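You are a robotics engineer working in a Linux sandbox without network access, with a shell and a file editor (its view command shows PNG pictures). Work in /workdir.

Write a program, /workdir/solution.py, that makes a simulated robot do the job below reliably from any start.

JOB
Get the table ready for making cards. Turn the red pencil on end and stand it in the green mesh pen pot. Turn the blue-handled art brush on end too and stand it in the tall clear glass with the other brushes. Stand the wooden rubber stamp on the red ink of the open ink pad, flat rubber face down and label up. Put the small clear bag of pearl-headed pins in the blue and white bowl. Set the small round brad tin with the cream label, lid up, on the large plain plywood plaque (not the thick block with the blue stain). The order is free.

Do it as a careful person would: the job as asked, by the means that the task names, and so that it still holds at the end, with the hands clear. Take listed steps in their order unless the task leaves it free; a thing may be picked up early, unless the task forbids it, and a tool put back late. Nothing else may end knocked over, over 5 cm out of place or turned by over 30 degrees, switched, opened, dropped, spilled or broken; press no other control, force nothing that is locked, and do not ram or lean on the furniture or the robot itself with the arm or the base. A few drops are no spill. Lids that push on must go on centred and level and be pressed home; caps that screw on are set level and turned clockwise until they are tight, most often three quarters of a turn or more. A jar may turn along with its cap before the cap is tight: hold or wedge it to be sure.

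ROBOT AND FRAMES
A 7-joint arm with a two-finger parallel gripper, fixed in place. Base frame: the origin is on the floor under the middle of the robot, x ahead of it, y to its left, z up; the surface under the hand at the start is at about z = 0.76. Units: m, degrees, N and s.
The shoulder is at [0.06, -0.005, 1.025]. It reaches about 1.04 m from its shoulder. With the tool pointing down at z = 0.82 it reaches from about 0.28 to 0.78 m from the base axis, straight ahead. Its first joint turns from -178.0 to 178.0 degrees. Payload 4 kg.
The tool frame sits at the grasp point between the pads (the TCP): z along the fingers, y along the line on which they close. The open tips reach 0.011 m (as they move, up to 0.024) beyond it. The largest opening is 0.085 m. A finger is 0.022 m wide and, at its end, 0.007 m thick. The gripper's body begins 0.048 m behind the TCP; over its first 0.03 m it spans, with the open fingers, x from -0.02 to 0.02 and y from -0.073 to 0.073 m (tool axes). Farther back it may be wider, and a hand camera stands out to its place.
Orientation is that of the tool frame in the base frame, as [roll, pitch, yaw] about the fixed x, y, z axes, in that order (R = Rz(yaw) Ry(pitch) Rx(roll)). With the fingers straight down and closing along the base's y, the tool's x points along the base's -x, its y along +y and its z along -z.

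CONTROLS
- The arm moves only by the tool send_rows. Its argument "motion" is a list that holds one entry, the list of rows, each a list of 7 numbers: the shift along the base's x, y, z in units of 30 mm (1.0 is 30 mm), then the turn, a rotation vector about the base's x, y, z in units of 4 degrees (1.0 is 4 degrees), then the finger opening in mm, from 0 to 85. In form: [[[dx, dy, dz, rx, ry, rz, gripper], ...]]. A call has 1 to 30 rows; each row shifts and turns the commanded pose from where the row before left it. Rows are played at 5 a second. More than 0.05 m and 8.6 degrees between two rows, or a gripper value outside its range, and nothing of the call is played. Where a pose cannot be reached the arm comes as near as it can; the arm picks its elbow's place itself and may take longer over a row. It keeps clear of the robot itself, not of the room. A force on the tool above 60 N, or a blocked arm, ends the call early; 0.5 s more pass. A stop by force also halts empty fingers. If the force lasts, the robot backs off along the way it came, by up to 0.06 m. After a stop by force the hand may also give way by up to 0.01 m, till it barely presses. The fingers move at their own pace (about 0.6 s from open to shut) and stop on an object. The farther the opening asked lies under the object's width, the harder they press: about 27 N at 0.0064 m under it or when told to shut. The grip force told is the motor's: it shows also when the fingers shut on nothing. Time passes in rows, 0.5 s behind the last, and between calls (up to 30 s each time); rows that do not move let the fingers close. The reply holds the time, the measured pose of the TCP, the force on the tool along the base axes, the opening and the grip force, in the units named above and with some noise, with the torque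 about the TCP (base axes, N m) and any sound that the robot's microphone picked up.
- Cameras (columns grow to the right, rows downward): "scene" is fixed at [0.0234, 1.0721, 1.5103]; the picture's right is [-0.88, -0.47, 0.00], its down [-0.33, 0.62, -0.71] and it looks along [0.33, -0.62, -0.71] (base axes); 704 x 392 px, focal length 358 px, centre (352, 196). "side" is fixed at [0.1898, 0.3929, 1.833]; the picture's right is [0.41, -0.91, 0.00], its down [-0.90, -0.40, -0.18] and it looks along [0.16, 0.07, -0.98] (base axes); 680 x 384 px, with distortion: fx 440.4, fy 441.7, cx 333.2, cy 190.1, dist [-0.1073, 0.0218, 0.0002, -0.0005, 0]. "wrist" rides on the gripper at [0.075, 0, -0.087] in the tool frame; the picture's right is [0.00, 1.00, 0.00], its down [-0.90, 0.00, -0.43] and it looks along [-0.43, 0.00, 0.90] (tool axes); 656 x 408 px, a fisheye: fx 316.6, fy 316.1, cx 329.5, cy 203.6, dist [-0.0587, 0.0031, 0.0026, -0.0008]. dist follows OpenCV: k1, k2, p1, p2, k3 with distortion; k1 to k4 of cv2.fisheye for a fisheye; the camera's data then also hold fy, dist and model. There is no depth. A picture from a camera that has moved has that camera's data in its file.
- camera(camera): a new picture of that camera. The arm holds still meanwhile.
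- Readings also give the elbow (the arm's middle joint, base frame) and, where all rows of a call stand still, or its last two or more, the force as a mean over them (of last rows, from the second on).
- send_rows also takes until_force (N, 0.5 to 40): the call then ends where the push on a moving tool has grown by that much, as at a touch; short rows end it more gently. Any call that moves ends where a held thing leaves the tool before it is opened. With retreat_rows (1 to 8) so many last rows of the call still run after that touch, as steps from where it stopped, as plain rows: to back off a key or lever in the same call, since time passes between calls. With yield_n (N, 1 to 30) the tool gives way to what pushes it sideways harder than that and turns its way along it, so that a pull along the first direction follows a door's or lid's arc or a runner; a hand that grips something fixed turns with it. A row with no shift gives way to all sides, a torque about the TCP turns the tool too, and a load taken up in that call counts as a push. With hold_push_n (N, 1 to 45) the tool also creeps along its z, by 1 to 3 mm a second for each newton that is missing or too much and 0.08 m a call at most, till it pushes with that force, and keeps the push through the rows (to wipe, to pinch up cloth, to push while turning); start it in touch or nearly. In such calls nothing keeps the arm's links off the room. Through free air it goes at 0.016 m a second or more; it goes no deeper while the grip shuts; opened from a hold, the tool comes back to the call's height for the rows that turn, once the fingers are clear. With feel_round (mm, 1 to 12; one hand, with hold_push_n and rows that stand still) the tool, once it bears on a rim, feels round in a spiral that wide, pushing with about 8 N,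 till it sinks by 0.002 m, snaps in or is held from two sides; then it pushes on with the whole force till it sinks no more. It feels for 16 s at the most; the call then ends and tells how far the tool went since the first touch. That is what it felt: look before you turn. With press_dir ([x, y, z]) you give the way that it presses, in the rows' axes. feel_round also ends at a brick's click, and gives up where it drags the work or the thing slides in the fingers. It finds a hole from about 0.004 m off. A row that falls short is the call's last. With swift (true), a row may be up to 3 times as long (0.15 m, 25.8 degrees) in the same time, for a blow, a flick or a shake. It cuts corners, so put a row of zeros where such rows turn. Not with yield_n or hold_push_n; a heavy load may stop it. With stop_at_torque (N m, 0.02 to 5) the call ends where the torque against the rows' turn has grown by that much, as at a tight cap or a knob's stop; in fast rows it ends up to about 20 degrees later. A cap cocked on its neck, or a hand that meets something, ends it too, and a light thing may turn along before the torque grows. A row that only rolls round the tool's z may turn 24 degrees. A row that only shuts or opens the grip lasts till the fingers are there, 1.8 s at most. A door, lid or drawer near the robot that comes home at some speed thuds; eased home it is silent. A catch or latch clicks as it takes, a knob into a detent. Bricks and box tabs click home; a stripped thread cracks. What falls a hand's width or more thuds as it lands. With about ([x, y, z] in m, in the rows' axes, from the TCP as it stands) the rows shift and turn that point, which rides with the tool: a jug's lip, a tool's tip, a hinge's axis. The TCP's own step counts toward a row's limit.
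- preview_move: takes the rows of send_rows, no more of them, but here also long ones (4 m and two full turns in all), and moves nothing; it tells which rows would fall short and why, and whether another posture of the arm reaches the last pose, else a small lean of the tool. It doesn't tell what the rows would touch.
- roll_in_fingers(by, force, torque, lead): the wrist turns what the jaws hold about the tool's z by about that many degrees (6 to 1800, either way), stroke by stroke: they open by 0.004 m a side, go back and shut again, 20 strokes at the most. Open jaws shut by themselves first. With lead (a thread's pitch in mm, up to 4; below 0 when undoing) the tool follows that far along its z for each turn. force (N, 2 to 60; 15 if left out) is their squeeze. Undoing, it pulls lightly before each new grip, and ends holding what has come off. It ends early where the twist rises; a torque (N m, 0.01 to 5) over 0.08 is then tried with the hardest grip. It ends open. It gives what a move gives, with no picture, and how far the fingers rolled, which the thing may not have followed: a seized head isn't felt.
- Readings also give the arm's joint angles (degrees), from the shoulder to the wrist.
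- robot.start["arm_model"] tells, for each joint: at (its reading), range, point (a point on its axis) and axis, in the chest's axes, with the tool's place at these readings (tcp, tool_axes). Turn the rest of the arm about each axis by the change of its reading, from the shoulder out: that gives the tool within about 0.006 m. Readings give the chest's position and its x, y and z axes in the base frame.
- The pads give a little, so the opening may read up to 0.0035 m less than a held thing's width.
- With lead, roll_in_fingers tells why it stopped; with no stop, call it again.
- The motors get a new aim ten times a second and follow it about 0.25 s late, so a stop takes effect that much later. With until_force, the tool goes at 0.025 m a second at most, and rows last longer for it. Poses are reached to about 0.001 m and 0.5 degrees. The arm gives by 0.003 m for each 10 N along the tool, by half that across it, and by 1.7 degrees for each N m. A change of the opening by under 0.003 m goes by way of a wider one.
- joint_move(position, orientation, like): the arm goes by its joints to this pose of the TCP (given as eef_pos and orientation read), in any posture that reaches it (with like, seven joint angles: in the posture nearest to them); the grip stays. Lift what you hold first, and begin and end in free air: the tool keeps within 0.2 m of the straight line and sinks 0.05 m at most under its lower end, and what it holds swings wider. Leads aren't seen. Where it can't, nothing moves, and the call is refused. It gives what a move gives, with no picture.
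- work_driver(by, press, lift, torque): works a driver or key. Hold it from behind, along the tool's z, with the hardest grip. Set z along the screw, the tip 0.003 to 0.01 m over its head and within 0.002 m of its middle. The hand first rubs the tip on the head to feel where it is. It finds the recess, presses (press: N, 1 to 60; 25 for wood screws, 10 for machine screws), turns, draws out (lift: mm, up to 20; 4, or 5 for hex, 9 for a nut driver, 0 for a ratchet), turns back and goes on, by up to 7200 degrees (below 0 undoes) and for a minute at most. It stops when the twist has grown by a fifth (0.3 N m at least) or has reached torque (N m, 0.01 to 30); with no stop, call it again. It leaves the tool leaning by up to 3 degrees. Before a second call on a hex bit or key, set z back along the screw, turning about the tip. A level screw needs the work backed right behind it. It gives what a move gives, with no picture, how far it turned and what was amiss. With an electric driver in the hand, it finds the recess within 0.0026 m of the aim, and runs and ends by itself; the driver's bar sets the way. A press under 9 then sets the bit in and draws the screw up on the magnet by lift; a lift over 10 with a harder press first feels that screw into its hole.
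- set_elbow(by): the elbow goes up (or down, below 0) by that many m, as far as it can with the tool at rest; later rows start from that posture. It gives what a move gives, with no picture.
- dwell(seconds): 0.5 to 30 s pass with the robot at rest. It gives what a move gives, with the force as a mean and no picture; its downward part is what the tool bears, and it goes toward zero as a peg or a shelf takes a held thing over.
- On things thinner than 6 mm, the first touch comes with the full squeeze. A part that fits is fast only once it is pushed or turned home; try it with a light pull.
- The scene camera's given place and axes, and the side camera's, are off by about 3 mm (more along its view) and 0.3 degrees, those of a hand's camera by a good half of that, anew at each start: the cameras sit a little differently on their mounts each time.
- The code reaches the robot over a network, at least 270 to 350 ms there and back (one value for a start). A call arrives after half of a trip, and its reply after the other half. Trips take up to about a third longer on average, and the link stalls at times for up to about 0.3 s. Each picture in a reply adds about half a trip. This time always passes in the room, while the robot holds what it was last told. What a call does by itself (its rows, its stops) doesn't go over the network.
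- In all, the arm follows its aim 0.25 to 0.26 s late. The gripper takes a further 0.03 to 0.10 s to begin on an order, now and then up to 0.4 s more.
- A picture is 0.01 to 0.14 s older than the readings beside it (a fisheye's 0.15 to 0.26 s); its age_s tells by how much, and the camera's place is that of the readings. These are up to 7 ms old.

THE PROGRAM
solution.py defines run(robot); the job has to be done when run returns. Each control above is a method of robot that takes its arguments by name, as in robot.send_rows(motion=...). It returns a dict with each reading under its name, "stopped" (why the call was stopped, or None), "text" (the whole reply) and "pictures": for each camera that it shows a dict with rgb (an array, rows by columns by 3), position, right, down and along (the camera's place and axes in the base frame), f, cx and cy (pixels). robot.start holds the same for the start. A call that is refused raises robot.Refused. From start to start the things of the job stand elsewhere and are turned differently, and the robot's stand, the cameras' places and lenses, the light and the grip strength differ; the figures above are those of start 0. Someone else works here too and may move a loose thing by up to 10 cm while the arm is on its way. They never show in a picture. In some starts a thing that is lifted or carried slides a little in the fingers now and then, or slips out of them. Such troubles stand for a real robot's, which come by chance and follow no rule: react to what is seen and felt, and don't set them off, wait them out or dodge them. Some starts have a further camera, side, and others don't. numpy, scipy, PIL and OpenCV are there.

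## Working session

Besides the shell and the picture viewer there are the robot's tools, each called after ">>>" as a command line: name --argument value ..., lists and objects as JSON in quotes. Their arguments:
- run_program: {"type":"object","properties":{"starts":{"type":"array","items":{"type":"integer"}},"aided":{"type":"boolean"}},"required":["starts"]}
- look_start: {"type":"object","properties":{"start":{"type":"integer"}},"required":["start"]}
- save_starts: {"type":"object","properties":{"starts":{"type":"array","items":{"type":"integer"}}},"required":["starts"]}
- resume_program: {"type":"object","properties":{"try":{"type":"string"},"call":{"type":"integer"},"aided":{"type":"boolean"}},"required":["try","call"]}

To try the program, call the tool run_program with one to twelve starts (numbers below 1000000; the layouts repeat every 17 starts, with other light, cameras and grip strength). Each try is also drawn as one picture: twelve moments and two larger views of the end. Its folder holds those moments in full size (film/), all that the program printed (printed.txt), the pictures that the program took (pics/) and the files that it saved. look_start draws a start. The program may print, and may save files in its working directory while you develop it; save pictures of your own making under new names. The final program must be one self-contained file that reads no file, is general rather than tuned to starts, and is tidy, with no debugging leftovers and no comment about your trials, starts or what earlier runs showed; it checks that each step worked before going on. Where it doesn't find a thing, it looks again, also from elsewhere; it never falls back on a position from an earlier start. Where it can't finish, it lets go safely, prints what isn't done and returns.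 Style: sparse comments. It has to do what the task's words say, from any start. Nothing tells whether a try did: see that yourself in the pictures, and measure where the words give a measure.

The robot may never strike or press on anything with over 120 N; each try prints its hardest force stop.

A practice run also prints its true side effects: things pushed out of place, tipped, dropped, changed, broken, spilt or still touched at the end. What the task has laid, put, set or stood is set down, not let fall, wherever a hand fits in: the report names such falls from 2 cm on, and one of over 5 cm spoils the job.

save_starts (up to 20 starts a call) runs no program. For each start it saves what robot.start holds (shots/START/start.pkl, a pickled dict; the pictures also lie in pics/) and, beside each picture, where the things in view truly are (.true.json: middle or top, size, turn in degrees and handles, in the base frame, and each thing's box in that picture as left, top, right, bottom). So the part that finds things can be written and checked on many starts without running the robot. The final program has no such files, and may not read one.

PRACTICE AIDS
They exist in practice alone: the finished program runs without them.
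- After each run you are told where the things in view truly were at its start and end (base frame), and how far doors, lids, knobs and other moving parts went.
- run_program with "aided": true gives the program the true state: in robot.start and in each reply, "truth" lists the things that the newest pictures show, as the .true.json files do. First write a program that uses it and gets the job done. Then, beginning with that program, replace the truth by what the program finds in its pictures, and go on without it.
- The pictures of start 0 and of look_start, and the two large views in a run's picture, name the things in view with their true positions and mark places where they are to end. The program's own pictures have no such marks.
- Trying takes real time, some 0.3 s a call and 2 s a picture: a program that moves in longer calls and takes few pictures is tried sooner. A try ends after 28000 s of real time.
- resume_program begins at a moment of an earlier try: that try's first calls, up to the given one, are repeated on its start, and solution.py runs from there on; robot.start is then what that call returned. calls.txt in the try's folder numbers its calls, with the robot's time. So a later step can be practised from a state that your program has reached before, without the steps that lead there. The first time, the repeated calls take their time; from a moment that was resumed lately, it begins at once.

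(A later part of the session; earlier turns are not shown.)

```bash
cd /workdir && ls && wc -l src/* && cat src/a_geometry.py
```

```text
build.sh
build_aided.sh
camtrue.pkl
data.py
dbg.py
dev.txt
ev.py
final_v1.py
layouts.py
mock.py
mont.py
pics
runs
shots
solution.py
src
src_bak1
src_bak2
src_bak3
src_bak4
src_bak5
src_bak6
src_bak7
src_bak8
start0
sub.py
t1.py
t10.py
t11.py
t12.py
t13.py
t14.py
t15.py
t16.py
t17.py
t18.py
t19.py
t2.py
t20.py
t21.py
t22.py
t23.py
t24.py
t25.py
t26.py
t27.py
t28.py
t29.py
t3.py
t30.py
t31.py
t32.py
t33.py
t34.py
t35.py
t36.py
t37.py
t38.py
t39.py
t4.py
t40.py
t41.py
t42.py
t43.py
t44.py
t45.py
t46.py
t47.py
t48.py
t49.py
t5.py
t50.py
t51.py
t52.py
t53.py
t54.py
t55.py
t6.py
t60.py
t61.py
t62.py
t63.py
t64.py
t65.py
t66.py
t67.py
t68.py
t6b.py
t7.py
t70.py
t71.py
t72.py
t73.py
t74.py
t75.py
t8.py
t9.py
v
vis.py
   388 src/a_geometry.py
   143 src/b_view.py
   445 src/c_eyes.py
   123 src/c_things.py
    90 src/d_pilot.py
   182 src/e_plan.py
   485 src/f_job.py
    25 src/x_dev.py
    32 src/x_fallen_probe.py
     8 src/x_probe.py
    44 src/x_truth_eyes.py
  1965 total
"""Gets the table ready for making cards: stamp, tin, bag, brush and pencil go to their places.

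A pose of the tool is [x, y, z, head, tilt, side]: head is the bearing of the hand camera, tilt
leans the fingers toward that bearing, side leans them across it (metres and degrees).
"""
from collections import Counter
from contextlib import suppress
from copy import copy
from dataclasses import dataclass, field, replace
from functools import lru_cache, partial
from itertools import cycle, islice, product

import cv2
import numpy as np
from scipy.spatial import cKDTree
from scipy.spatial.transform import Rotation

TABLE = 0.76
UP = np.array([0.0, 0.0, 1.0])
SHOULDER = np.array([0.06, 0.0, 1.025])
MAST = np.array([-0.056, 0.17])
CAMERA = np.array([0.075, 0.0, -0.087])
OPEN = 0.085
MARGIN = 0.008


class Trouble(Exception):
    """A step did not work; the thing is looked for again and the step is tried anew."""


class FellShort(Trouble):
    """The arm's joints did not allow a move."""


class NoWay(Trouble):
    """No free way was found for a move."""


# ---------------------------------------------------------------- geometry

def wrap(angle, period=360.0):
    return (angle + period / 2) % period - period / 2


def bearing(v):
    v = np.asarray(v)
    return np.degrees(np.arctan2(v[..., 1], v[..., 0]))


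def outward(p):
    return bearing(np.asarray(p)[..., :2] - SHOULDER[:2])


def level(angle):
    a = np.radians(angle)
    return np.stack([np.cos(a), np.sin(a), np.zeros_like(a)], -1)


def unit(v):
    return v / np.linalg.norm(v, axis=-1, keepdims=True)


def spin(angle):
    return Rotation.from_euler("z", angle, degrees=True).as_matrix()


def axes(pose):
    pose = np.asarray(pose, float)
    euler = np.stack([pose[..., 5] + 180, -pose[..., 4], pose[..., 3]], -1).reshape(-1, 3)
    return Rotation.from_euler("xyz", euler, degrees=True).as_matrix().reshape(pose.shape[:-1] + (3, 3))


def pose_of(position, matrix):
    roll, pitch, yaw = Rotation.from_matrix(matrix).as_euler("xyz", degrees=True).T
    return np.concatenate([position, np.stack([yaw, -pitch, wrap(roll - 180)], -1)], -1)


def pose_with(local, place, head, tilt, side=0.0):
    """The pose that brings the point `local` of the tool frame to `place`."""
    pose = np.array([0, 0, 0, head, tilt, side], float)
    pose[:3] = place - axes(pose) @ local
    return pose


def shifted(pose, by):
    return np.asarray(pose) + np.r_[by, 0, 0, 0]


def to_base(pose, local):
    pose = np.asarray(pose)
    return pose[..., None, :3] + local @ np.swapaxes(axes(pose), -1, -2)


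def to_tool(pose, points):
    return (points - pose[:3]) @ axes(pose)


def ring(radius, z, count=None):
    count = count or max(8, int(radius * 1300))
    return radius * level(np.arange(count) * 360 / count) + z * UP


def line(a, b, step=0.005):
    return np.linspace(a, b, int(np.linalg.norm(np.subtract(b, a)) / step) + 2)


def sheet(length, width, z, step=0.005):
    x, y = np.meshgrid(line(-length / 2, length / 2, step), line(-width / 2, width / 2, step))
    return np.column_stack([x.ravel(), y.ravel(), np.full(x.size, z)])


def sampled(waypoints, step=0.04, turn=7.5):
    """Poses along straight legs between the waypoints, without the first one."""
    out = []
    for a, b in zip(waypoints[:-1], waypoints[1:]):
        n = int(np.ceil(max(np.linalg.norm(b[:3] - a[:3]) / step, np.linalg.norm(b[3:] - a[3:]) / turn, 1e-6)))
        out += list(np.linspace(a, b, n + 1)[1:])
    return np.array(out)


# ---------------------------------------------------------------- the arm and the hand

class Arm:
    """Kinematics of the arm, for many postures at once."""

    def __init__(self, start):
        model = start["arm_model"]
        chest, chest_axes = np.array(start["chest position"]), np.array(start["chest axes"])
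        self.home = np.radians(model["at"])
        self.low, self.high = np.radians(model["range"]).T
        self.points = chest + np.array(model["point"]) @ chest_axes
        self.axes = unit(np.array(model["axis"]) @ chest_axes)
        self.tcp = chest + np.array(model["tcp"]) @ chest_axes
        self.tool = Rotation.from_euler("xyz", start["orientation"], degrees=True).as_matrix()

    def forward(self, q):
        turn, shift = np.tile(np.eye(3), (len(q), 1, 1)), np.zeros((len(q), 3))
        points, directions = [], []
        for i, (point, axis) in enumerate(zip(self.points, self.axes)):
            points.append(turn @ point + shift)
            directions.append(turn @ axis)
            turn = turn @ Rotation.from_rotvec(np.outer(q[:, i] - self.home[i], axis)).as_matrix()
            shift = points[-1] - turn @ point
        return turn @ self.tcp + shift, turn @ self.tool, np.stack(points, 1), np.stack(directions, 1)

    def guess(self, poses, flip):
        """An elbow-up posture; `flip` chooses between the two ways that the wrist can bend."""
        upper, fore, hand = 0.421, 0.314, 0.31
        goal = axes(poses)
        wrist = poses[:, :3] - hand * goal[:, :, 2] - SHOULDER
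        span = np.clip(np.linalg.norm(wrist, axis=1), 0.25, upper + fore - 0.005)
        q = np.zeros((len(poses), 7))
        q[:, 0] = np.arctan2(wrist[:, 1], wrist[:, 0])
        q[:, 3] = np.arccos((span ** 2 - upper ** 2 - fore ** 2) / (2 * upper * fore))
        q[:, 1] = (np.arctan2(np.hypot(wrist[:, 0], wrist[:, 1]), wrist[:, 2])
                   - np.arctan2(fore * np.sin(q[:, 3]), upper + fore * np.cos(q[:, 3])))
        _, straight, _, directions = self.forward(q)
        roll, bend = directions[:, 4], directions[:, 5]
        basis = np.stack([np.cross(bend, roll), bend, roll], -1)
        rest = np.swapaxes(basis, 1, 2) @ goal @ np.swapaxes(straight, 1, 2) @ basis
        sign = -1 if flip else 1
        q[:, 4] = np.arctan2(sign * rest[:, 1, 2], sign * rest[:, 0, 2])
        q[:, 5] = sign * np.arccos(np.clip(rest[:, 2, 2], -1, 1))
        q[:, 6] = np.arctan2(sign * rest[:, 2, 1], -sign * rest[:, 2, 0])
        return q

    def mast_gap(self, q):
        """How far the arm is from the robot's mast and from the head on top of it."""
        links = self.links(q)
        head = np.r_[MAST, 1.52] + np.clip(links - np.r_[MAST, 0], [0, -0.09, 0], [0, 0.09, 0])
        return np.minimum(np.linalg.norm(links[..., :2] - MAST, axis=2) - 0.07,
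                          np.linalg.norm(links - head, axis=2) - 0.115).min(1)

    def room(self, q):
        """How many degrees each posture is from a joint limit, an awkward elbow or the mast."""
        limits, lean = np.minimum(q - self.low, self.high - q).min(1), np.arcsin(np.abs(self.forward(q)[3][:, 3, 2]))
        return np.degrees(np.min([limits, 1.7 - np.abs(q[:, 2]), q[:, 3] - 0.245, 0.96 - lean, 5 * self.mast_gap(q)], 0))

    def solve(self, poses, q, rounds=25, tidy=False):
        """Returns the postures nearest to q, or `tidy` ones away from the limits, and their room (-90 if unreached)."""
        goal = axes(poses)
        ease = np.radians([95, 25, 25, 20, 25, 20, 25])
        q = np.clip(q, self.low, self.high)
        for i in range(rounds + 1):
            position, matrix, points, directions = self.forward(q)
            error = np.hstack([poses[:, :3] - position,
                               0.3 * Rotation.from_matrix(goal @ np.swapaxes(matrix, 1, 2)).as_rotvec()])
            if i == rounds:
                break
            jac = np.concatenate([np.cross(directions, position[:, None] - points), 0.3 * directions], 2)
            pull = np.maximum(self.low + ease - q, 0) - np.maximum(q - self.high + ease, 0)
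            pull[:, 2] -= 0.1 * q[:, 2]
            pull *= 0.4 * (tidy and i < rounds - 3)
            left = error - np.einsum("nij,ni->nj", jac, pull)
            damped = np.swapaxes(jac, 1, 2) @ jac + 3e-4 * np.eye(6)
            step = pull + (jac @ np.linalg.solve(damped, left[..., None]))[..., 0]
            q = np.clip(q + np.clip(step, -0.3, 0.3), self.low, self.high)
        return q, np.where(np.linalg.norm(error, axis=1) < 0.003, self.room(q), -90.0)

    def follow(self, stages, flip):
        """For each chain of poses: the postures at its two ends, and the least room along it."""
        first, room = self.solve(stages[0], self.guess(stages[0], flip), tidy=True)
        last = first
        for poses in stages[1:]:
            last, more = self.solve(poses, last, 12)
            room = np.minimum(room, more)
        return first, last, np.minimum(room, 25 - 0.02 * np.degrees(np.abs(first[:, 4])))

    def postures(self, stages):
        """As follow, with the wrist bent the way that leaves more room."""
        one, other = self.follow(stages, False), self.follow(stages, True)
        better = other[2] > one[2]
        return [np.where(better, b.T, a.T).T for a, b in zip(one, other)]

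    def room_along(self, q, routes):
        """The least room along each route, starting from the posture q."""
        paths = [sampled(route, 0.01, 2.0) for route in routes]
        stages = np.stack([path[np.linspace(0, len(path) - 1, 48).astype(int)] for path in paths], 1)
        q, least = np.tile(q, (len(routes), 1)), np.inf
        for poses in stages[1:]:
            q, room = self.solve(poses, q, 4)
            least = np.minimum(least, room)
        return least

    def links(self, q):
        """Eight points along the upper arm and eight along the forearm."""
        joints = self.forward(q)[2][:, [1, 3, 5]]
        return np.hstack([np.linspace(joints[:, i], joints[:, i + 1], 8, axis=1) for i in (0, 1)])


def tip_reach(width):
    """How far the finger tips stand beyond the TCP."""
    return np.sqrt(0.0575 ** 2 - (0.037 - (OPEN - width) / 2) ** 2) - 0.033


@lru_cache(maxsize=64)
def hand_balls(width):
    """The hand as balls [x, y, z, radius] in the tool frame."""
    tip, half, shut = tip_reach(width), width / 2, 1 - width / OPEN
    knuckle = np.array([0.062 - 0.007 * shut, -0.087 + 0.024 * shut])
    joint = np.array([half + 0.0255, tip - 0.051])
    pivot = np.array([half + 0.0075, tip - 0.0445])
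    pad = np.array([half + 0.0037, tip - 0.0037])
    parts = [(pad, pad - [0, 0.032], (-0.0073, 0, 0.0073), 0.0039),
             (pad + [0.006, -0.018], joint, (-0.007, 0, 0.007), 0.007),
             (joint, knuckle, (-0.007, 0.007), 0.008),
             (knuckle, (0.03, -0.083), (-0.007, 0.007), 0.009),
             (pivot, (0.013, -0.077), (-0.013, 0, 0.013), 0.007)]
    balls = [[x, s * y, z, r] for a, b, xs, r in parts for y, z in line(a, b, 1.5 * r) for x in xs for s in (-1, 1)]
    balls += [[x, y, -0.085, 0.022] for x in (-0.012, 0.012) for y in (-0.022, 0, 0.022)]
    balls += [[0, 0, -0.115, 0.043]] + [[0, 0, z, 0.048] for z in np.arange(-0.15, -0.32, -0.032)]
    balls += [[0.083, 0, -0.104, 0.03], [0.05, 0, -0.12, 0.02]]
    balls += [[0.06, y, -0.155, 0.022] for y in (-0.03, 0, 0.03)]
    return np.array(balls)


class Obstacles:
    """Things to keep clear of; those that tip easily get a margin."""

    def __init__(self, things, margin=MARGIN):
        groups = {}
        for thing in things:
            groups.setdefault(margin * (thing.name in ("glass", "pot")), []).append(thing.points())
        self.trees = {margin: cKDTree(np.vstack(points)) for margin, points in groups.items()}

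    def gaps(self, points):
        gaps = np.full(points.shape[:-1], 0.13)
        for margin, tree in self.trees.items():
            gaps = np.minimum(gaps, tree.query(points, distance_upper_bound=0.14)[0] - margin)
        return gaps


def clearance(poses, balls, obstacles):
    """The least gap between the balls and the obstacles at each pose, up to 0.08 m."""
    return np.minimum((obstacles.gaps(to_base(poses, balls[:, :3])) - balls[:, 3]).min(-1), 0.08)


def lowest(poses, balls):
    return (to_base(poses, balls[:, :3])[..., 2] - balls[:, 3]).min(-1)


class Room:
    """Finds ways for the hand, with what it holds, between the things on the table."""

    def __init__(self, balls, obstacles, far):
        self.balls, self.obstacles, self.far = balls, obstacles, far

    def crowding(self, waypoints, least, floor):
        """How closely a way passes by things; None if it is under `floor` or nearer than `least` (at start, at end)."""
        poses = sampled(waypoints, 0.025, 8.0)
        if lowest(poses, self.balls).min() < floor:
            return None
        gaps = clearance(poses, self.balls, self.obstacles)
        return np.maximum(0.055 - gaps, 0).sum() if (gaps >= np.linspace(*least, len(gaps) + 1)[1:]).all() else None

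    def gate(self, pose, height, inward):
        """The pose raised to a height and drawn toward the robot, if the way there is free."""
        gate = shifted(pose, max(0, height - pose[2]) * UP - inward * level(outward(pose)))
        gap = clearance(pose[None], self.balls, self.obstacles)[0]
        least = min(0.02, gap - 0.002) if inward else min(0.003, gap - 0.006)
        return None if self.crowding([pose, gate], (least, least), 0) is None else gate

    def routes(self, start, goal):
        """Free ways of straight legs, the shortest first; some turn the hand on the spot, near the robot."""
        ends = np.array([start, goal])
        turn = goal[3] - start[3]
        rounds = [0, -np.copysign(360, turn)][:1 + (abs(turn) > 20)]
        least = np.minimum(0.024, clearance(ends, self.balls, self.obstacles)) - 0.004
        floor = min(TABLE + 0.035, lowest(ends, self.balls).min()) - 0.004
        crowding = self.crowding(ends, least, floor)
        found = [] if crowding is None else [(len(sampled(ends)) + 40 * crowding, list(ends))]
        across = level(bearing(goal - start) + 90)
        radius = np.linalg.norm(ends[:, :2] - SHOULDER[:2], axis=1).mean()
        for lift, inward in product((0, 0.04, 0.08, 0.13, 0.19, 0.26), (0, 0.1)):
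            height = max(start[2], goal[2]) + lift
            leave, arrive = self.gate(start, height, inward), self.gate(goal, height, inward)
            if leave is None or arrive is None:
                continue
            for more in rounds:
                extra = np.array([0, 0, 0, more, 0, 0])
                middle = (leave + arrive + extra) / 2
                vias = [[np.r_[(SHOULDER + (radius - inward) * level(outward(middle)) + bow * across)[:2], middle[2:]]]
                        for bow in (0, -0.1, 0.1)]
                if abs(turn + more) > 60 and not inward:
                    spots = [(SHOULDER + 0.42 * level(outward(end)))[:2] for end in ends]
                    vias += [[np.r_[spot, leave[2:]], np.r_[spot, arrive[2:]] + extra] for spot in spots]
                for via in vias:
                    route = [start, leave, *via, arrive + extra, goal + extra]
                    crowding = self.crowding(route[1:-1], (0.02, 0.02), TABLE + 0.03)
                    if crowding is not None:
                        found.append((len(sampled(route)) + 40 * crowding, route))
        return [route for _, route in sorted(found, key=lambda item: item[0])]

    def steps(self, arm, start, q):
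        """Small free moves that leave the joints more room, the best first."""
        least = min(0.02, clearance(start[None], self.balls, self.obstacles)[0]) - 0.002
        floor = min(TABLE + 0.03, lowest(start, self.balls)) - 0.002
        goals = np.array([start + np.r_[rise * UP - inward * level(outward(start)), head, tilt, 0] for
                          rise, inward, head, tilt in product((0, 0.05), (0, 0.06), (-30, 0, 30), (-15, 0, 15))])
        rooms = arm.solve(goals, np.tile(q, (len(goals), 1)))[1]
        return [goals[i] for i in np.argsort(-rooms) if rooms[i] > arm.room(q[None])[0] + 2
                and self.crowding([start, goals[i]], (least, least), floor) is not None]

    def gates(self, arm, pose, q):
        """Poses high over the given one from which the arm reaches it in a straight line, with their postures."""
        poses = [self.gate(pose, height, inward) for height in (1.0, 1.08, 1.16, 1.24) for inward in (0, 0.1, 0.2)]
        poses = np.unique([p for p in poses if p is not None] + [pose], axis=0)
        postures, fits, now = np.tile(q, (len(poses), 1)), True, arm.room(q[None])[0]
        for part in (0.25, 0.5, 0.75, 1.0):
            postures, room = arm.solve(pose + part * (poses - pose), postures, 10)
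            fits = fits & (room > (2 if now > 2 else now - 10))
        fits |= (poses == pose).all(1)
        return list(zip(poses[fits], postures[fits]))

    def legs(self, arm, corners):
        """Cuts a way through the postures into nearly straight joint moves; None unless it is high and free."""
        legs = []
        for a, b in zip(corners[:-1], corners[1:]):
            postures = np.linspace(a, b, 31)
            poses = pose_of(*arm.forward(postures)[:2])
            x, _, z = to_base(poses, self.balls[:, :3]).T
            if (lowest(poses, self.balls).min() < TABLE + 0.14 or x[z < 1.25].max(initial=0) > self.far + 0.08
                    or poses[:, 0].min() < 0.1 or poses[:, 2].max() > 1.45
                    or clearance(poses, self.balls, self.obstacles).min() < 0.055
                    or arm.mast_gap(postures).min() < min(0.005, arm.mast_gap(a[None])[0] - 0.003)):
                return None
            for count in (1, 2, 3, 5, 6):
                parts = [poses[i:i + 30 // count + 1, :3] for i in range(0, 30, 30 // count)]
                if all(cKDTree(line(p[0], p[-1])).query(p)[0].max() < 0.16
                       and p[:, 2].min() > min(p[0, 2], p[-1, 2]) - 0.035 for p in parts):
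                    break
            legs += list(zip(poses, postures))[30 // count::30 // count]
        return legs

    def swings(self, arm, start, q, goal, then):
        """Free ways that change the arm's posture high over the table: where to leave, and the joint moves."""
        chains = [arm.follow([np.array([p]) for p in (goal, *then)], flip) for flip in (False, True)]
        enough = np.clip(max(room[0] for _, _, room in chains), 0, 10)
        arrivals = [gate for first, _, room in chains if room[0] >= enough for gate in self.gates(arm, goal, first[0])]
        pairs = sorted(product(self.gates(arm, start, q), arrivals),
                       key=lambda pair: np.abs(pair[0][1] - pair[1][1]).max()
                       + 3 * np.linalg.norm(pair[0][0] - start) + 3 * np.linalg.norm(pair[1][0] - goal))
        for straighten, ((leave, first), (_, last)) in product((False, True), pairs):
            folded = np.radians([np.clip(outward(leave), 0, 40), -15, 0, 125])
            between = [np.r_[folded, p[4], np.copysign(0.2, p[5]), p[6]] for p in (first, last)] if straighten else []
            legs = self.legs(arm, [first, *between, last])
            if legs:
                yield leave, legs
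```

```bash
cd /workdir && cat src/d_pilot.py
```

```text
# ---------------------------------------------------------------- moving

class Pilot:
    """Moves the hand and keeps the latest readings."""

    def __init__(self, robot):
        self.robot = robot
        self.arm = Arm(robot.start)
        self.aim = OPEN
        self.note(robot.start)

    def note(self, reply):
        if "eef_pos" in reply:
            matrix = Rotation.from_euler("xyz", reply["orientation"], degrees=True).as_matrix()
            self.pose = pose_of(reply["eef_pos"], matrix)
            self.width = reply["grip_width"]
            self.force, self.time = np.array(reply["ft_force"]), reply.get('time_s')  # dev
            self.q = np.radians(reply["joint angles"])
            if self.arm.room(self.q[None])[0] < -1: print('     ROOM', self.arm.room(self.q[None])[0].round(), self.arm.mast_gap(self.q[None])[0].round(3), reply["joint angles"])  # dev
        return reply.get("stopped")

    def rows(self, poses):
        poses = np.vstack([self.pose, poses])
        matrices = axes(poses)
        turns = Rotation.from_matrix(matrices[1:] @ np.swapaxes(matrices[:-1], 1, 2)).as_rotvec(degrees=True)
        return np.column_stack([np.diff(poses[:, :3], axis=0) / 0.03, turns / 4,
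                                np.full(len(turns), 1000 * self.aim)]).tolist()

    def play(self, poses, **options):
        """Follows the poses; returns why it stopped early, if it did."""
        for part in np.array_split(poses, -(-len(poses) // 30)):
            reply = self.robot.send_rows(motion=[self.rows(part)], **options)
            stopped = self.note(reply)
            if stopped and "robot's body" not in stopped:
                return stopped
            if stopped or "out of reach" in reply["text"] or np.linalg.norm(self.pose[:3] - part[-1, :3]) > 0.02:
                print('DBG', len(part), part[-1].round(3), self.pose.round(3), np.degrees(self.q).round(), [l[40:] for l in reply['text'].splitlines() if 'out of' in l])  # dev
                raise FellShort("the arm fell short")
        return None

    def near(self, goal):
        goal = np.array(goal, float)
        goal[3] = self.pose[3] + wrap(goal[3] - self.pose[3])
        return goal

    def follow(self, poses):
        stopped = self.play(poses)
        if stopped:
            raise Trouble(f"a move was stopped ({stopped})")

    def move(self, *goals, step=0.03, turn=6.0):
        self.follow(sampled([self.pose] + [self.near(goal) for goal in goals], step, turn))

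    def feel(self, goal, force=4.0, step=0.004):
        """Moves toward the goal until something is touched, and tells whether it was."""
        stopped = self.play(sampled([self.pose, self.near(goal)], step, 3.0), until_force=force)
        if stopped: print('     feel:', stopped, (self.pose - self.near(goal))[:3].round(4), self.force)  # dev
        return bool(stopped)

    def land(self, goal, force):
        """Lowers the hand till it touches near the goal; returns how far above the goal that was, or None."""
        touched = (self.feel(shifted(goal, 0.005 * UP), force + 1)
                   or self.feel(shifted(goal, -0.014 * UP), force, 0.0012))
        return self.pose[2] - goal[2] if touched else None

    def fingers(self, width, rows=1):
        aims = np.linspace(self.width, width, rows + 1)[1:]
        self.aim = width
        self.note(self.robot.send_rows(motion=[[[0, 0, 0, 0, 0, 0, 1000 * min(w, OPEN)] for w in aims]]))

    def reaches(self, waypoints):
        poses = sampled([self.pose] + list(waypoints), 0.12, 25.0)
        try:
            return "fall short" not in self.robot.preview_move(motion=[self.rows(poses)])["text"]
        except self.robot.Refused:
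            return False

    def jump(self, pose, q):
        orientation = Rotation.from_matrix(axes(pose)).as_euler("xyz", degrees=True)
        try:
            stopped = self.note(self.robot.joint_move(position=pose[:3].tolist(), orientation=orientation.tolist(),
                                                      like=np.degrees(q).tolist()))
        except self.robot.Refused:
            print('DBG refused', sys.exc_info()[1])  # dev
            return False
        if stopped:
            raise Trouble(f"a move was stopped ({stopped})")
        return True
```

```bash
cd /workdir && cat src/f_job.py
```

```text
# ---------------------------------------------------------------- the job

# Two rounds of views over the whole table: the camera's x and y, its head and its tilt.
SURVEYS = [[viewpoint((x, y, 1.22), head, tilt) for x, y, head, tilt in views] for views in (
    ((0.33, 0.62, 90, 28), (0.38, 0.34, 90, 28), (0.4, 0.06, 90, 28), (0.42, -0.2, 70, 28), (0.62, 0.0, 20, 28),
     (0.56, 0.36, 40, 28)),
    ((0.42, 0.66, 55, 35), (0.22, 0.56, 70, 20), (0.5, 0.46, 40, 38), (0.38, 0.24, 35, 14), (0.58, 0.18, 20, 38),
     (0.46, -0.08, 0, 18)))]


class Hand:
    """Gets the hand, with what it holds, about the table and has it look at things."""

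    def __init__(self, robot):
        self.pilot = Pilot(robot)
        self.eyes = Eyes(robot, self.pilot)
        self.things = self.eyes.things
        self.hold = None
        self.far = 0.6
        self.missed = np.zeros((0, 6))
        self.surveys = cycle(SURVEYS)

    def obstacles(self, *but, margin=MARGIN):
        return Obstacles((thing for name, thing in self.things.items() if name not in but), margin)

    def room(self):
        hold = self.hold
        balls = np.vstack([hand_balls(hold.width), hold.balls()]) if hold else hand_balls(self.pilot.aim)
        return Room(balls, self.obstacles(hold and hold.name), self.far)

    def go_straight(self, goal, then, least=2.0):
        """Takes the shortest free route that leaves the arm `least` room, and tells whether there was one."""
        pilot = self.pilot
        routes = self.room().routes(pilot.pose, pilot.near(goal))
        if not routes:
            return False
        wholes = [route + [np.r_[p[:3], route[-1][3] + wrap(p[3] - route[-1][3]), p[4:]] for p in then]
                  for route in routes]
        rooms, asked = pilot.arm.room_along(pilot.q, wholes), Counter()
        for i in np.argsort(-np.minimum(rooms // 4, 3), kind="stable"):
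            way = round(routes[i][-1][3])
            asked[way] += 1
            if rooms[i] >= least and asked[way] <= 3 and pilot.reaches(wholes[i][1:]):
                if rooms[i] < 12: print('     wild' if least < 0 else '     tight', rooms[i].round())  # dev
                pilot.follow(sampled(routes[i], *((0.03, 6.0) if self.hold else (0.045, 8.0))))
                return True
        return False

    def go_by_swing(self, goal, then):
        pilot = self.pilot
        for leave, legs in islice(self.room().swings(pilot.arm, pilot.pose, pilot.q, goal, then), 6):
            if pilot.reaches([pilot.near(leave)]):
                pilot.move(leave)
                print('     swing', len(legs))  # dev
                if pilot.jump(*legs[0]):
                    if not all(pilot.jump(*leg) for leg in legs[1:]):
                        raise FellShort("a change of posture was refused")
                    pilot.move(goal)
                    return True
                if np.linalg.norm(pilot.pose[:3] - leave[:3]) > 0.01:
                    break
        return False

    def unwind(self, option):
        """Changes the posture at the start of an option if the arm has drifted into one that leaves it little room."""
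        pilot = self.pilot
        ahead = [pilot.pose] + [pilot.near(pose) for pose in option.poses]
        if pilot.arm.room_along(pilot.q, [ahead])[0] < 0:
            print('     unwind', np.degrees(self.pilot.q).round())  # dev
            if not self.go_by_swing(option.poses[0], option.poses[1:]):
                pilot.move(option.poses[0])

    def ease(self):
        """Takes joints that are near their limits away from them, and tells whether it did."""
        pilot = self.pilot
        if pilot.arm.room(pilot.q[None])[0] < 10:
            for goal in self.room().steps(pilot.arm, pilot.pose, pilot.q)[:8]:
                if pilot.reaches([goal]):
                    print('     ease', (goal - pilot.pose).round(3))  # dev
                    pilot.move(goal, step=0.015)
                    return True
        return False

    def reach(self, options):
        """Goes clear of all known things to the start of the best option that the arm gets to; returns that option."""
        choices = []
        for option in options:
            if option.cost < options[0].cost + 3 and all(
                    np.abs(wrap(option.poses[0, 3:] - other.poses[0, 3:])).max() > 20 for other in choices):
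                choices.append(option)
        kinds = ((0, self.go_straight), (1, self.go_by_swing), (9, partial(self.go_straight, least=-90)))
        attempts = sorted(product(kinds, choices[:4]), key=lambda attempt: attempt[0][0] + attempt[1].cost)
        for _ in range(4):
            with suppress(FellShort):
                for (_, go), option in attempts:
                    if go(option.poses[0], option.poses[1:]):
                        self.unwind(option)
                        return option
                if not self.ease():
                    break
        self.missed = np.vstack([self.missed] + [option.poses[0] for option in choices[:4]])
        raise NoWay("the arm finds no clear way")

    def rate(self, options, name, target=None, hold=None, margin=MARGIN):
        """Keeps the options that are in reach and leave the hand room, the best first."""
        if not options:
            return []
        arm = self.pilot.arm
        _, postures, rooms = arm.postures(np.swapaxes([option.poses for option in options], 0, 1))
        others = self.obstacles(name, target, margin=margin)
        own = Obstacles([self.things[target]] if target in ("bowl", "glass", "pot") else [])
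        kept = []
        for option, room, forearm in zip(options, rooms, arm.links(postures)[:, 8:]):
            if room < 3:
                continue
            balls, hover = hand_balls(option.opening), option.poses[:1]
            gap = min(clearance(option.poses, balls, others).min(), others.gaps(forearm).min() - 0.06)
            if hold:
                gap = min(gap, clearance(hover, hold.balls(), others)[0], lowest(hover, hold.balls())[0] - TABLE)
            if gap < 0.002:
                continue
            close = clearance(sampled(option.poses, 0.02), balls, own).min() if own.trees else 1.0
            if own.trees and name in LENGTH and hold:
                close = min(close, clearance(sampled(option.poses[:3], 0.01), hold.balls(), own).min() + 0.004)
            beyond = max(0, to_base(option.poses[-1], balls[:, :3])[:, 0].max() - self.far)
            cost = max(0, 15 - room) / 6 + 130 * max(0, 0.02 - gap) + 200 * max(0, 0.015 - close) + 10 * beyond
            cost += 3 * (np.abs(wrap(self.missed - hover)) < [0.01, 0.01, 0.01, 10, 10, 10]).all(1).sum()
            if close > -0.01:
                kept.append(replace(option, cost=option.cost + cost))
        return sorted(kept, key=lambda option: option.cost)

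    def check_hold(self):
        """Notes where the held thing has slipped out of the fingers, if it has."""
        hold = self.hold
        if hold and self.pilot.width < 0.0025:
            place, matrix = hold.frame(self.pilot.pose)
            self.things[hold.name] = Thing(hold.form, np.r_[place[:2], TABLE], bearing(matrix[:, 0]))
            self.eyes.dropped.add(hold.name)
            self.hold = None
            raise Trouble(f"the {hold.name} has slipped out of the fingers")

    def look(self):
        """A picture, and the same without what the held thing hides."""
        self.check_hold()
        view = self.eyes.look()
        return view, view.behind(self.hold.points(self.pilot.pose)) if self.hold else view

    def look_from(self, options):
        self.reach(options)
        if not self.hold and self.pilot.width < OPEN - 0.004:
            self.pilot.fingers(OPEN)
        return self.look()[1]

    def survey(self, names):
        """Looks over the whole table for the things, a second time from elsewhere for those not found."""
        for poses in islice(self.surveys, 2):
            views = []
            for pose in poses:
                options = [Option(shifted(pose, rise * UP)[None], OPEN, 10 * rise) for rise in (0, 0.06, 0.12)]
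                with suppress(NoWay):
                    views.append(self.look_from(self.rate(options, self.hold and self.hold.name, hold=self.hold)
                                                or options[:not self.hold]))
            first = views and self.eyes.unfit is None
            if first:
                self.eyes.calibrate(views)
            far = self.far + 0.1 if "pad" in self.things else 1.0
            names = [name for name in names if not (views and self.eyes.find(name, views, far))]
            self.far = max([self.far] + [thing.at[0] for thing in self.things.values()])
            if first:
                self.eyes.chart(views)
            if not names:
                return
        raise Trouble(f"not found: {', '.join(names)}")

    def inspect(self, name, count=1):
        """Finds a thing from close by, trying other sides and then the whole table; returns `count` views of it."""
        held, lost = self.hold and self.hold.name, name not in self.things
        for _ in range(3):
            if lost:
                self.survey([name])
            options = self.rate(viewpoints(self.things[name], self.eyes.tall(name)), held, hold=self.hold)
            views, moved = [], None
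            while options and len(views) < 3 and moved is None:
                view = self.look_from(options)
                self.eyes.watch(view, name, held)
                views.append(view)
                options = [option for option in options
                           if np.linalg.norm(to_base(option.poses[0], CAMERA[None])[0, :2] - view.position[:2]) > 0.08]
                if len(views) >= count or not options:
                    moved = self.eyes.refresh(name, views[-count:], anew=True)
            lost = moved is None
            if not lost and np.linalg.norm(self.things[name].at - view.position) < 0.6 and moved < 0.04:
                return views[-count:]
        raise Trouble(f"the {name} cannot be made out")


class Job(Hand):
    """Takes each thing, brings it to its place and checks that it is there."""

    def __init__(self, robot):
        super().__init__(robot)
        self.trusting = False
        self.brought = set()

    def ways_to_place(self, hold):
        target = self.things[PLACE[hold.name]]
        return self.rate(placings(hold, target), hold.name, target.name, hold)

    def best_grip(self, thing, onward):
        """The grip that serves best both for taking the thing and for placing it; `onward` keeps the placing costs."""
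        best, seat = None, PLACE[thing.name] if thing.at[2] > TABLE + 0.004 else None
        for grip in self.rate(grips(thing), thing.name, seat):
            if best and grip.cost > best.cost:
                break
            kind = (thing.form, round(grip.poses[-1, 4]), grip.width)
            if thing.form in ROLLED:
                onward[kind] = 0.0
            if kind not in onward:
                ways = self.ways_to_place(Hold.taking(thing, grip.poses[-1], grip.width))
                onward[kind] = ways[0].cost if ways else np.inf
            if grip.cost + onward[kind] < (best.cost if best else np.inf):
                best = replace(grip, cost=grip.cost + onward[kind])
        return best

    def confirm(self, name, view, slack):
        """Checks that the view shows the thing where it was thought to be, and the others too."""
        moved = self.eyes.refresh(name, [view])
        others = self.eyes.watch(view, name, self.hold and self.hold.name)
        if moved is None and not self.trusting and not self.eyes.hidden(name, view):
            raise Trouble(f"the {name} is not seen where it was")
        if others and not self.trusting or (moved or 0) > slack:
            raise Trouble("things have been moved")

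    def take(self, name, grip):
        pilot, planned = self.pilot, Hold.taking(self.things[name], grip.poses[-1], grip.width)
        askew = self.things[name].yaw - grip.poses[-1, 3]
        pilot.aim = grip.opening
        self.reach([grip])
        self.confirm(name, self.look()[1], 0.02)
        pose = planned.pose_for(np.zeros(3), self.things[name].at, spin(self.things[name].yaw))
        try:
            pilot.move(above(pose, 0.035, 0.035))
            if pilot.feel(above(pose, 0.012, 0.012), 6.0):
                raise Trouble(f"the fingers met something over the {name}")
            self.confirm(name, self.look()[1], 0.012)
            if name in LENGTH:
                if (pilot.land(pose, 3.0) or 0) > 0.005:
                    raise Trouble(f"the fingers met something beside the {name}")
                pilot.move(shifted(pilot.pose, 0.0008 * UP))
            elif pilot.feel(pose, 6.0) and pilot.pose[2] > pose[2] + 0.005:
                raise Trouble(f"the fingers met something beside the {name}")
            self.confirm(name, self.look()[1], 0.012)
            pilot.fingers(0.0, 4)
            print('     width', name, pilot.width, pilot.force, 'tilt', pilot.pose[4].round(1))  # dev
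            if abs(pilot.width - grip.width) > (0.02 if name == "bag" else 0.005):
                raise Trouble(f"the fingers missed the {name}")
        except Trouble:
            pilot.fingers(grip.opening, 2)
            pilot.move(above(pilot.pose, 0.015, 0.03), above(pilot.pose), step=0.015)
            raise
        # The closing pads have turned the thing parallel to them and centred it.
        self.hold = Hold.taking(replace(self.things[name], yaw=pilot.pose[3] + askew), pilot.pose, grip.width)
        self.hold.at[1] = planned.at[1]
        pilot.move(shifted(pilot.pose, 0.012 * UP), step=0.006)
        pilot.move(shifted(pilot.pose, 0.04 * UP), step=0.015)
        self.check_hold()

    def aligned(self, way):
        """The way, corrected by a new look at the place and at how a rod sits in the fingers."""
        hold, (whole, rest) = self.hold, self.look()
        target = self.things[PLACE[hold.name]]
        if hold.name in LENGTH:
            foot = to_base(whole.pose, hold.place(foot_of(hold)[None]))[0]
            if Obstacles([target]).gaps(line(whole.position, foot)).min() > 0.01:
                self.hold = regripped(whole, hold)
                rest = whole.behind(self.hold.points(whole.pose))
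        self.confirm(target.name, rest, 0.018)
        if np.linalg.norm(self.hold.points(way.poses[0]) - hold.points(way.poses[0]), axis=1).max() > 0.02:
            raise Trouble(f"the {hold.name} has slid in the fingers")
        poses = [self.hold.pose_for(np.zeros(3), *hold.frame(pose)) for pose in way.poses]
        return replace(way, poses=shifted(poses, self.things[target.name].at - target.at))

    def release(self, opening):
        hold = self.hold
        place, matrix = hold.frame(self.pilot.pose)
        self.pilot.fingers(opening, 4)
        self.things[hold.name], self.hold = Thing(hold.form, place, bearing(matrix[:, 0])), None
        self.things[hold.name].at[2] = self.eyes.seated(hold.name, np.r_[place[:2], TABLE, 0][None])[0, 2]

    def set_down(self, way, on_target=False):
        pilot, name = self.pilot, self.hold.name
        if on_target:
            way = self.aligned(way)
            pilot.move(way.poses[0])
        try:
            early = pilot.feel(way.poses[1], 4.0)
            if on_target and not early:
                way = self.aligned(way)
                pilot.move(way.poses[1])
            height = pilot.land(way.poses[2], 3.0)
            print('     landed', name, height)  # dev
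            if height is None or height > 0.02:
                raise Trouble(f"the {name} did not come to rest where it should")
            if on_target:
                self.confirm(PLACE[name], self.look()[1], 0.012)
            self.check_hold()
        except Trouble:
            pilot.move(shifted(pilot.pose, (way.poses[0, 2] - pilot.pose[2]) * UP), step=0.015)
            raise
        self.release(way.opening)
        pilot.move(above(pilot.pose, 0.01, 0.02), above(pilot.pose, 0.04, 0.07), step=0.015)

    def stand(self, way):
        pilot, name = self.pilot, self.hold.name
        way = self.aligned(way)
        try:
            for stage in (1, 2):
                pilot.move(way.poses[stage], step=0.015)
                way = self.aligned(way)
            pilot.move(way.poses[2])
            if pilot.feel(way.poses[3], 2.5):
                raise Trouble(f"the {name} met something at the mouth of the {PLACE[name]}")
            way = self.aligned(way)
            height = pilot.land(way.poses[4], 2.5)
            print('     landed', name, height)  # dev
            if height is None or abs(height) > 0.008:
                raise Trouble(f"the {name} did not come to rest in the {PLACE[name]}")
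            self.confirm(PLACE[name], self.look()[1], 0.012)
        except Trouble:
            pilot.move(shifted(pilot.pose, max(0, way.poses[2, 2] - pilot.pose[2]) * UP), way.poses[1], step=0.012)
            raise
        holder = self.things[PLACE[name]]
        holder.contents = np.vstack([holder.contents, self.hold.points(pilot.pose) - holder.at])
        self.release(way.opening)
        del self.things[name]
        with suppress(FellShort):
            pilot.move(shifted(pilot.pose, 0.07 * UP), step=0.01)

    def study(self, target):
        """Looks at a thing's place from close by; for the glass, also at where the brushes stand in it."""
        views = self.inspect(target, 3 if target == "glass" else 1)
        if target == "glass":
            self.things[target].contents = brushes_in(views, self.things[target])

    def deliver(self, name):
        """Brings the held thing to its place, and finds that place anew if it is not as expected."""
        for tries in range(4):
            self.trusting = tries > 1
            way = self.reach(self.ways_to_place(self.hold))
            self.brought.add(name)
            print('   way', way.poses[-1].round(3), round(way.cost, 2), np.degrees(self.pilot.q).round())  # dev
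            try:
                return self.stand(way) if name in LENGTH else self.set_down(way, on_target=True)
            except Trouble as trouble:
                if not self.hold:
                    raise
                print(f"{name}: {trouble}")
                if isinstance(trouble, FellShort):
                    self.missed = np.vstack([self.missed, way.poses[0]])
                self.pilot.fingers(0.0)
                self.check_hold()
                self.study(PLACE[name])
        raise Trouble(f"the {name} could not be put in its place")

    def free_spots(self, thing):
        """The thing at other spots and turns where the table is bare, with their costs, the nearest first."""
        others, spots = self.obstacles(thing.name), []
        for dx, dy, turn in product(np.linspace(-0.24, 0.24, 9), np.linspace(-0.24, 0.24, 9), range(-180, 180, 30)):
            moved = replace(thing, at=np.r_[thing.at[:2] + [dx, dy], TABLE], yaw=thing.yaw + turn)
            if moved.at[0] < self.far - 0.08 and self.eyes.bare(moved) and others.gaps(moved.points()).min() > 0.03:
                spots.append((4 * np.hypot(dx, dy) + abs(turn) / 200, moved))
        return sorted(spots, key=lambda spot: spot[0])

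    def shift(self, name, limit, onward):
        """Lays a thing down on a free spot, if taking it from there costs less than `limit` in all."""
        thing, best = self.things[name], None
        firsts = (self.rate(grips(thing, flat=True), name) or self.rate(cramped_grips(thing), name, margin=0.003))[:5]
        for cost, moved in self.free_spots(thing)[:250 * bool(firsts)]:
            if best and cost + firsts[0].cost + min(onward.values()) > limit - 0.3:
                break
            second = self.best_grip(moved, onward)
            for first in firsts:
                if second and cost + first.cost + second.cost < limit:
                    hold = Hold.taking(thing, first.poses[-1], first.width)
                    ways = settings(hold, moved.at, [moved.yaw], cost + first.cost + second.cost)
                    ways = self.rate(ways, name, hold=hold)
                    if ways and ways[0].cost < limit:
                        best, limit = (first, moved), ways[0].cost
        if best:
            first, moved = best
            print('   shift', name, round(limit, 2), (moved.spot() - thing.spot()).round(3), round(first.cost, 2))  # dev
            self.take(name, first)
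            self.set_down(self.reach(settings(self.hold, moved.at, [moved.yaw])))
        return best is not None

    def put_back(self):
        """Sets the held thing down where it was taken or on a bare spot; failing that, right below the hand."""
        thing = self.things[self.hold.name]
        spots = [(0.0, thing)] + self.free_spots(thing)[:60]
        with suppress(Trouble):
            ways = [way for cost, spot in spots for way in settings(self.hold, spot.at, [spot.yaw], cost)]
            self.set_down(self.reach(self.rate(ways, thing.name, hold=self.hold)))
        if self.hold:
            with suppress(Trouble):
                self.pilot.feel(np.r_[self.pilot.pose[:2], TABLE, self.pilot.pose[3:]], 3.0)
            self.release(min(OPEN, self.hold.width + 0.016))
            self.pilot.move(above(self.pilot.pose))

    def recover(self):
        """Gets the hand empty after a step that went wrong."""
        with suppress(Trouble):
            if self.hold:
                self.pilot.fingers(0.0)
                self.check_hold()
                self.put_back()

    def bring(self, name):
        if name == "brush" or PLACE[name] not in self.things:
            self.study(PLACE[name])
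        self.inspect(name, 2 if name == "stamp" and name in self.eyes.dropped else 1)
        onward = {}
        grip = self.best_grip(self.things[name], onward)
        fair = 5.0 if name == "bag" else 3.5
        if (grip is None or grip.cost > fair) and self.shift(name, grip.cost - 0.5 if grip else np.inf, onward):
            self.inspect(name)
            grip = self.best_grip(self.things[name], onward)
        if grip is None:
            raise NoWay(f"there is no room to take the {name} and bring it to its place")
        print('   grip', name, grip.poses[-1].round(3), round(grip.cost, 2), self.pilot.time)  # dev
        self.take(name, grip)
        if self.hold.form in ROLLED:
            self.hold = self.hold.rolled()
            self.things[name].form = self.hold.form
            self.put_back()
        else:
            self.deliver(name)
            self.eyes.dropped.discard(name)

    def in_place(self, name):
        thing, target = self.things.get(name), self.things.get(PLACE[name])
        if thing and target and name not in self.brought and np.linalg.norm(thing.at - target.at) > 0.1:
            return False
        if name in self.eyes.dropped and name not in LENGTH and not self.trusting:
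            return False
        if name not in ("stamp", "tin"):
            return any(self.eyes.shows_inside(name, self.inspect(PLACE[name], count)) for count in (2, 3))
        views = self.inspect(PLACE[name])
        if name not in self.things or self.eyes.refresh(name, views) is None:
            self.inspect(name)
        return self.eyes.rests_on(name)

    def settle(self, name):
        """Works at a thing till it is seen in its place, and tells whether it is."""
        for tries in range(7):
            self.trusting = tries > 2
            if tries == 3:
                with suppress(Trouble):
                    self.survey([name])
            try:
                if self.in_place(name):
                    return True
                if tries < 6:
                    self.bring(name)
            except Trouble as trouble:
                print(f"{name}: {trouble}")
                self.recover()
        return False


def run(robot):
    job = Job(robot)
    dev_start(job)  # dev
    with suppress(Trouble):
        job.survey(list(HEIGHT))
    for name in PLACE:
        job.settle(name)
    left = [name for name in reversed(PLACE) if not job.settle(name)]
    with suppress(Trouble):
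        job.pilot.move(shifted(job.pilot.pose, 0.05 * UP))
    for name in left:
        print(f"Not done: the {name} is not in its place at the {PLACE[name]}.")
    if not left:
        print("All five things are in their places.")
```

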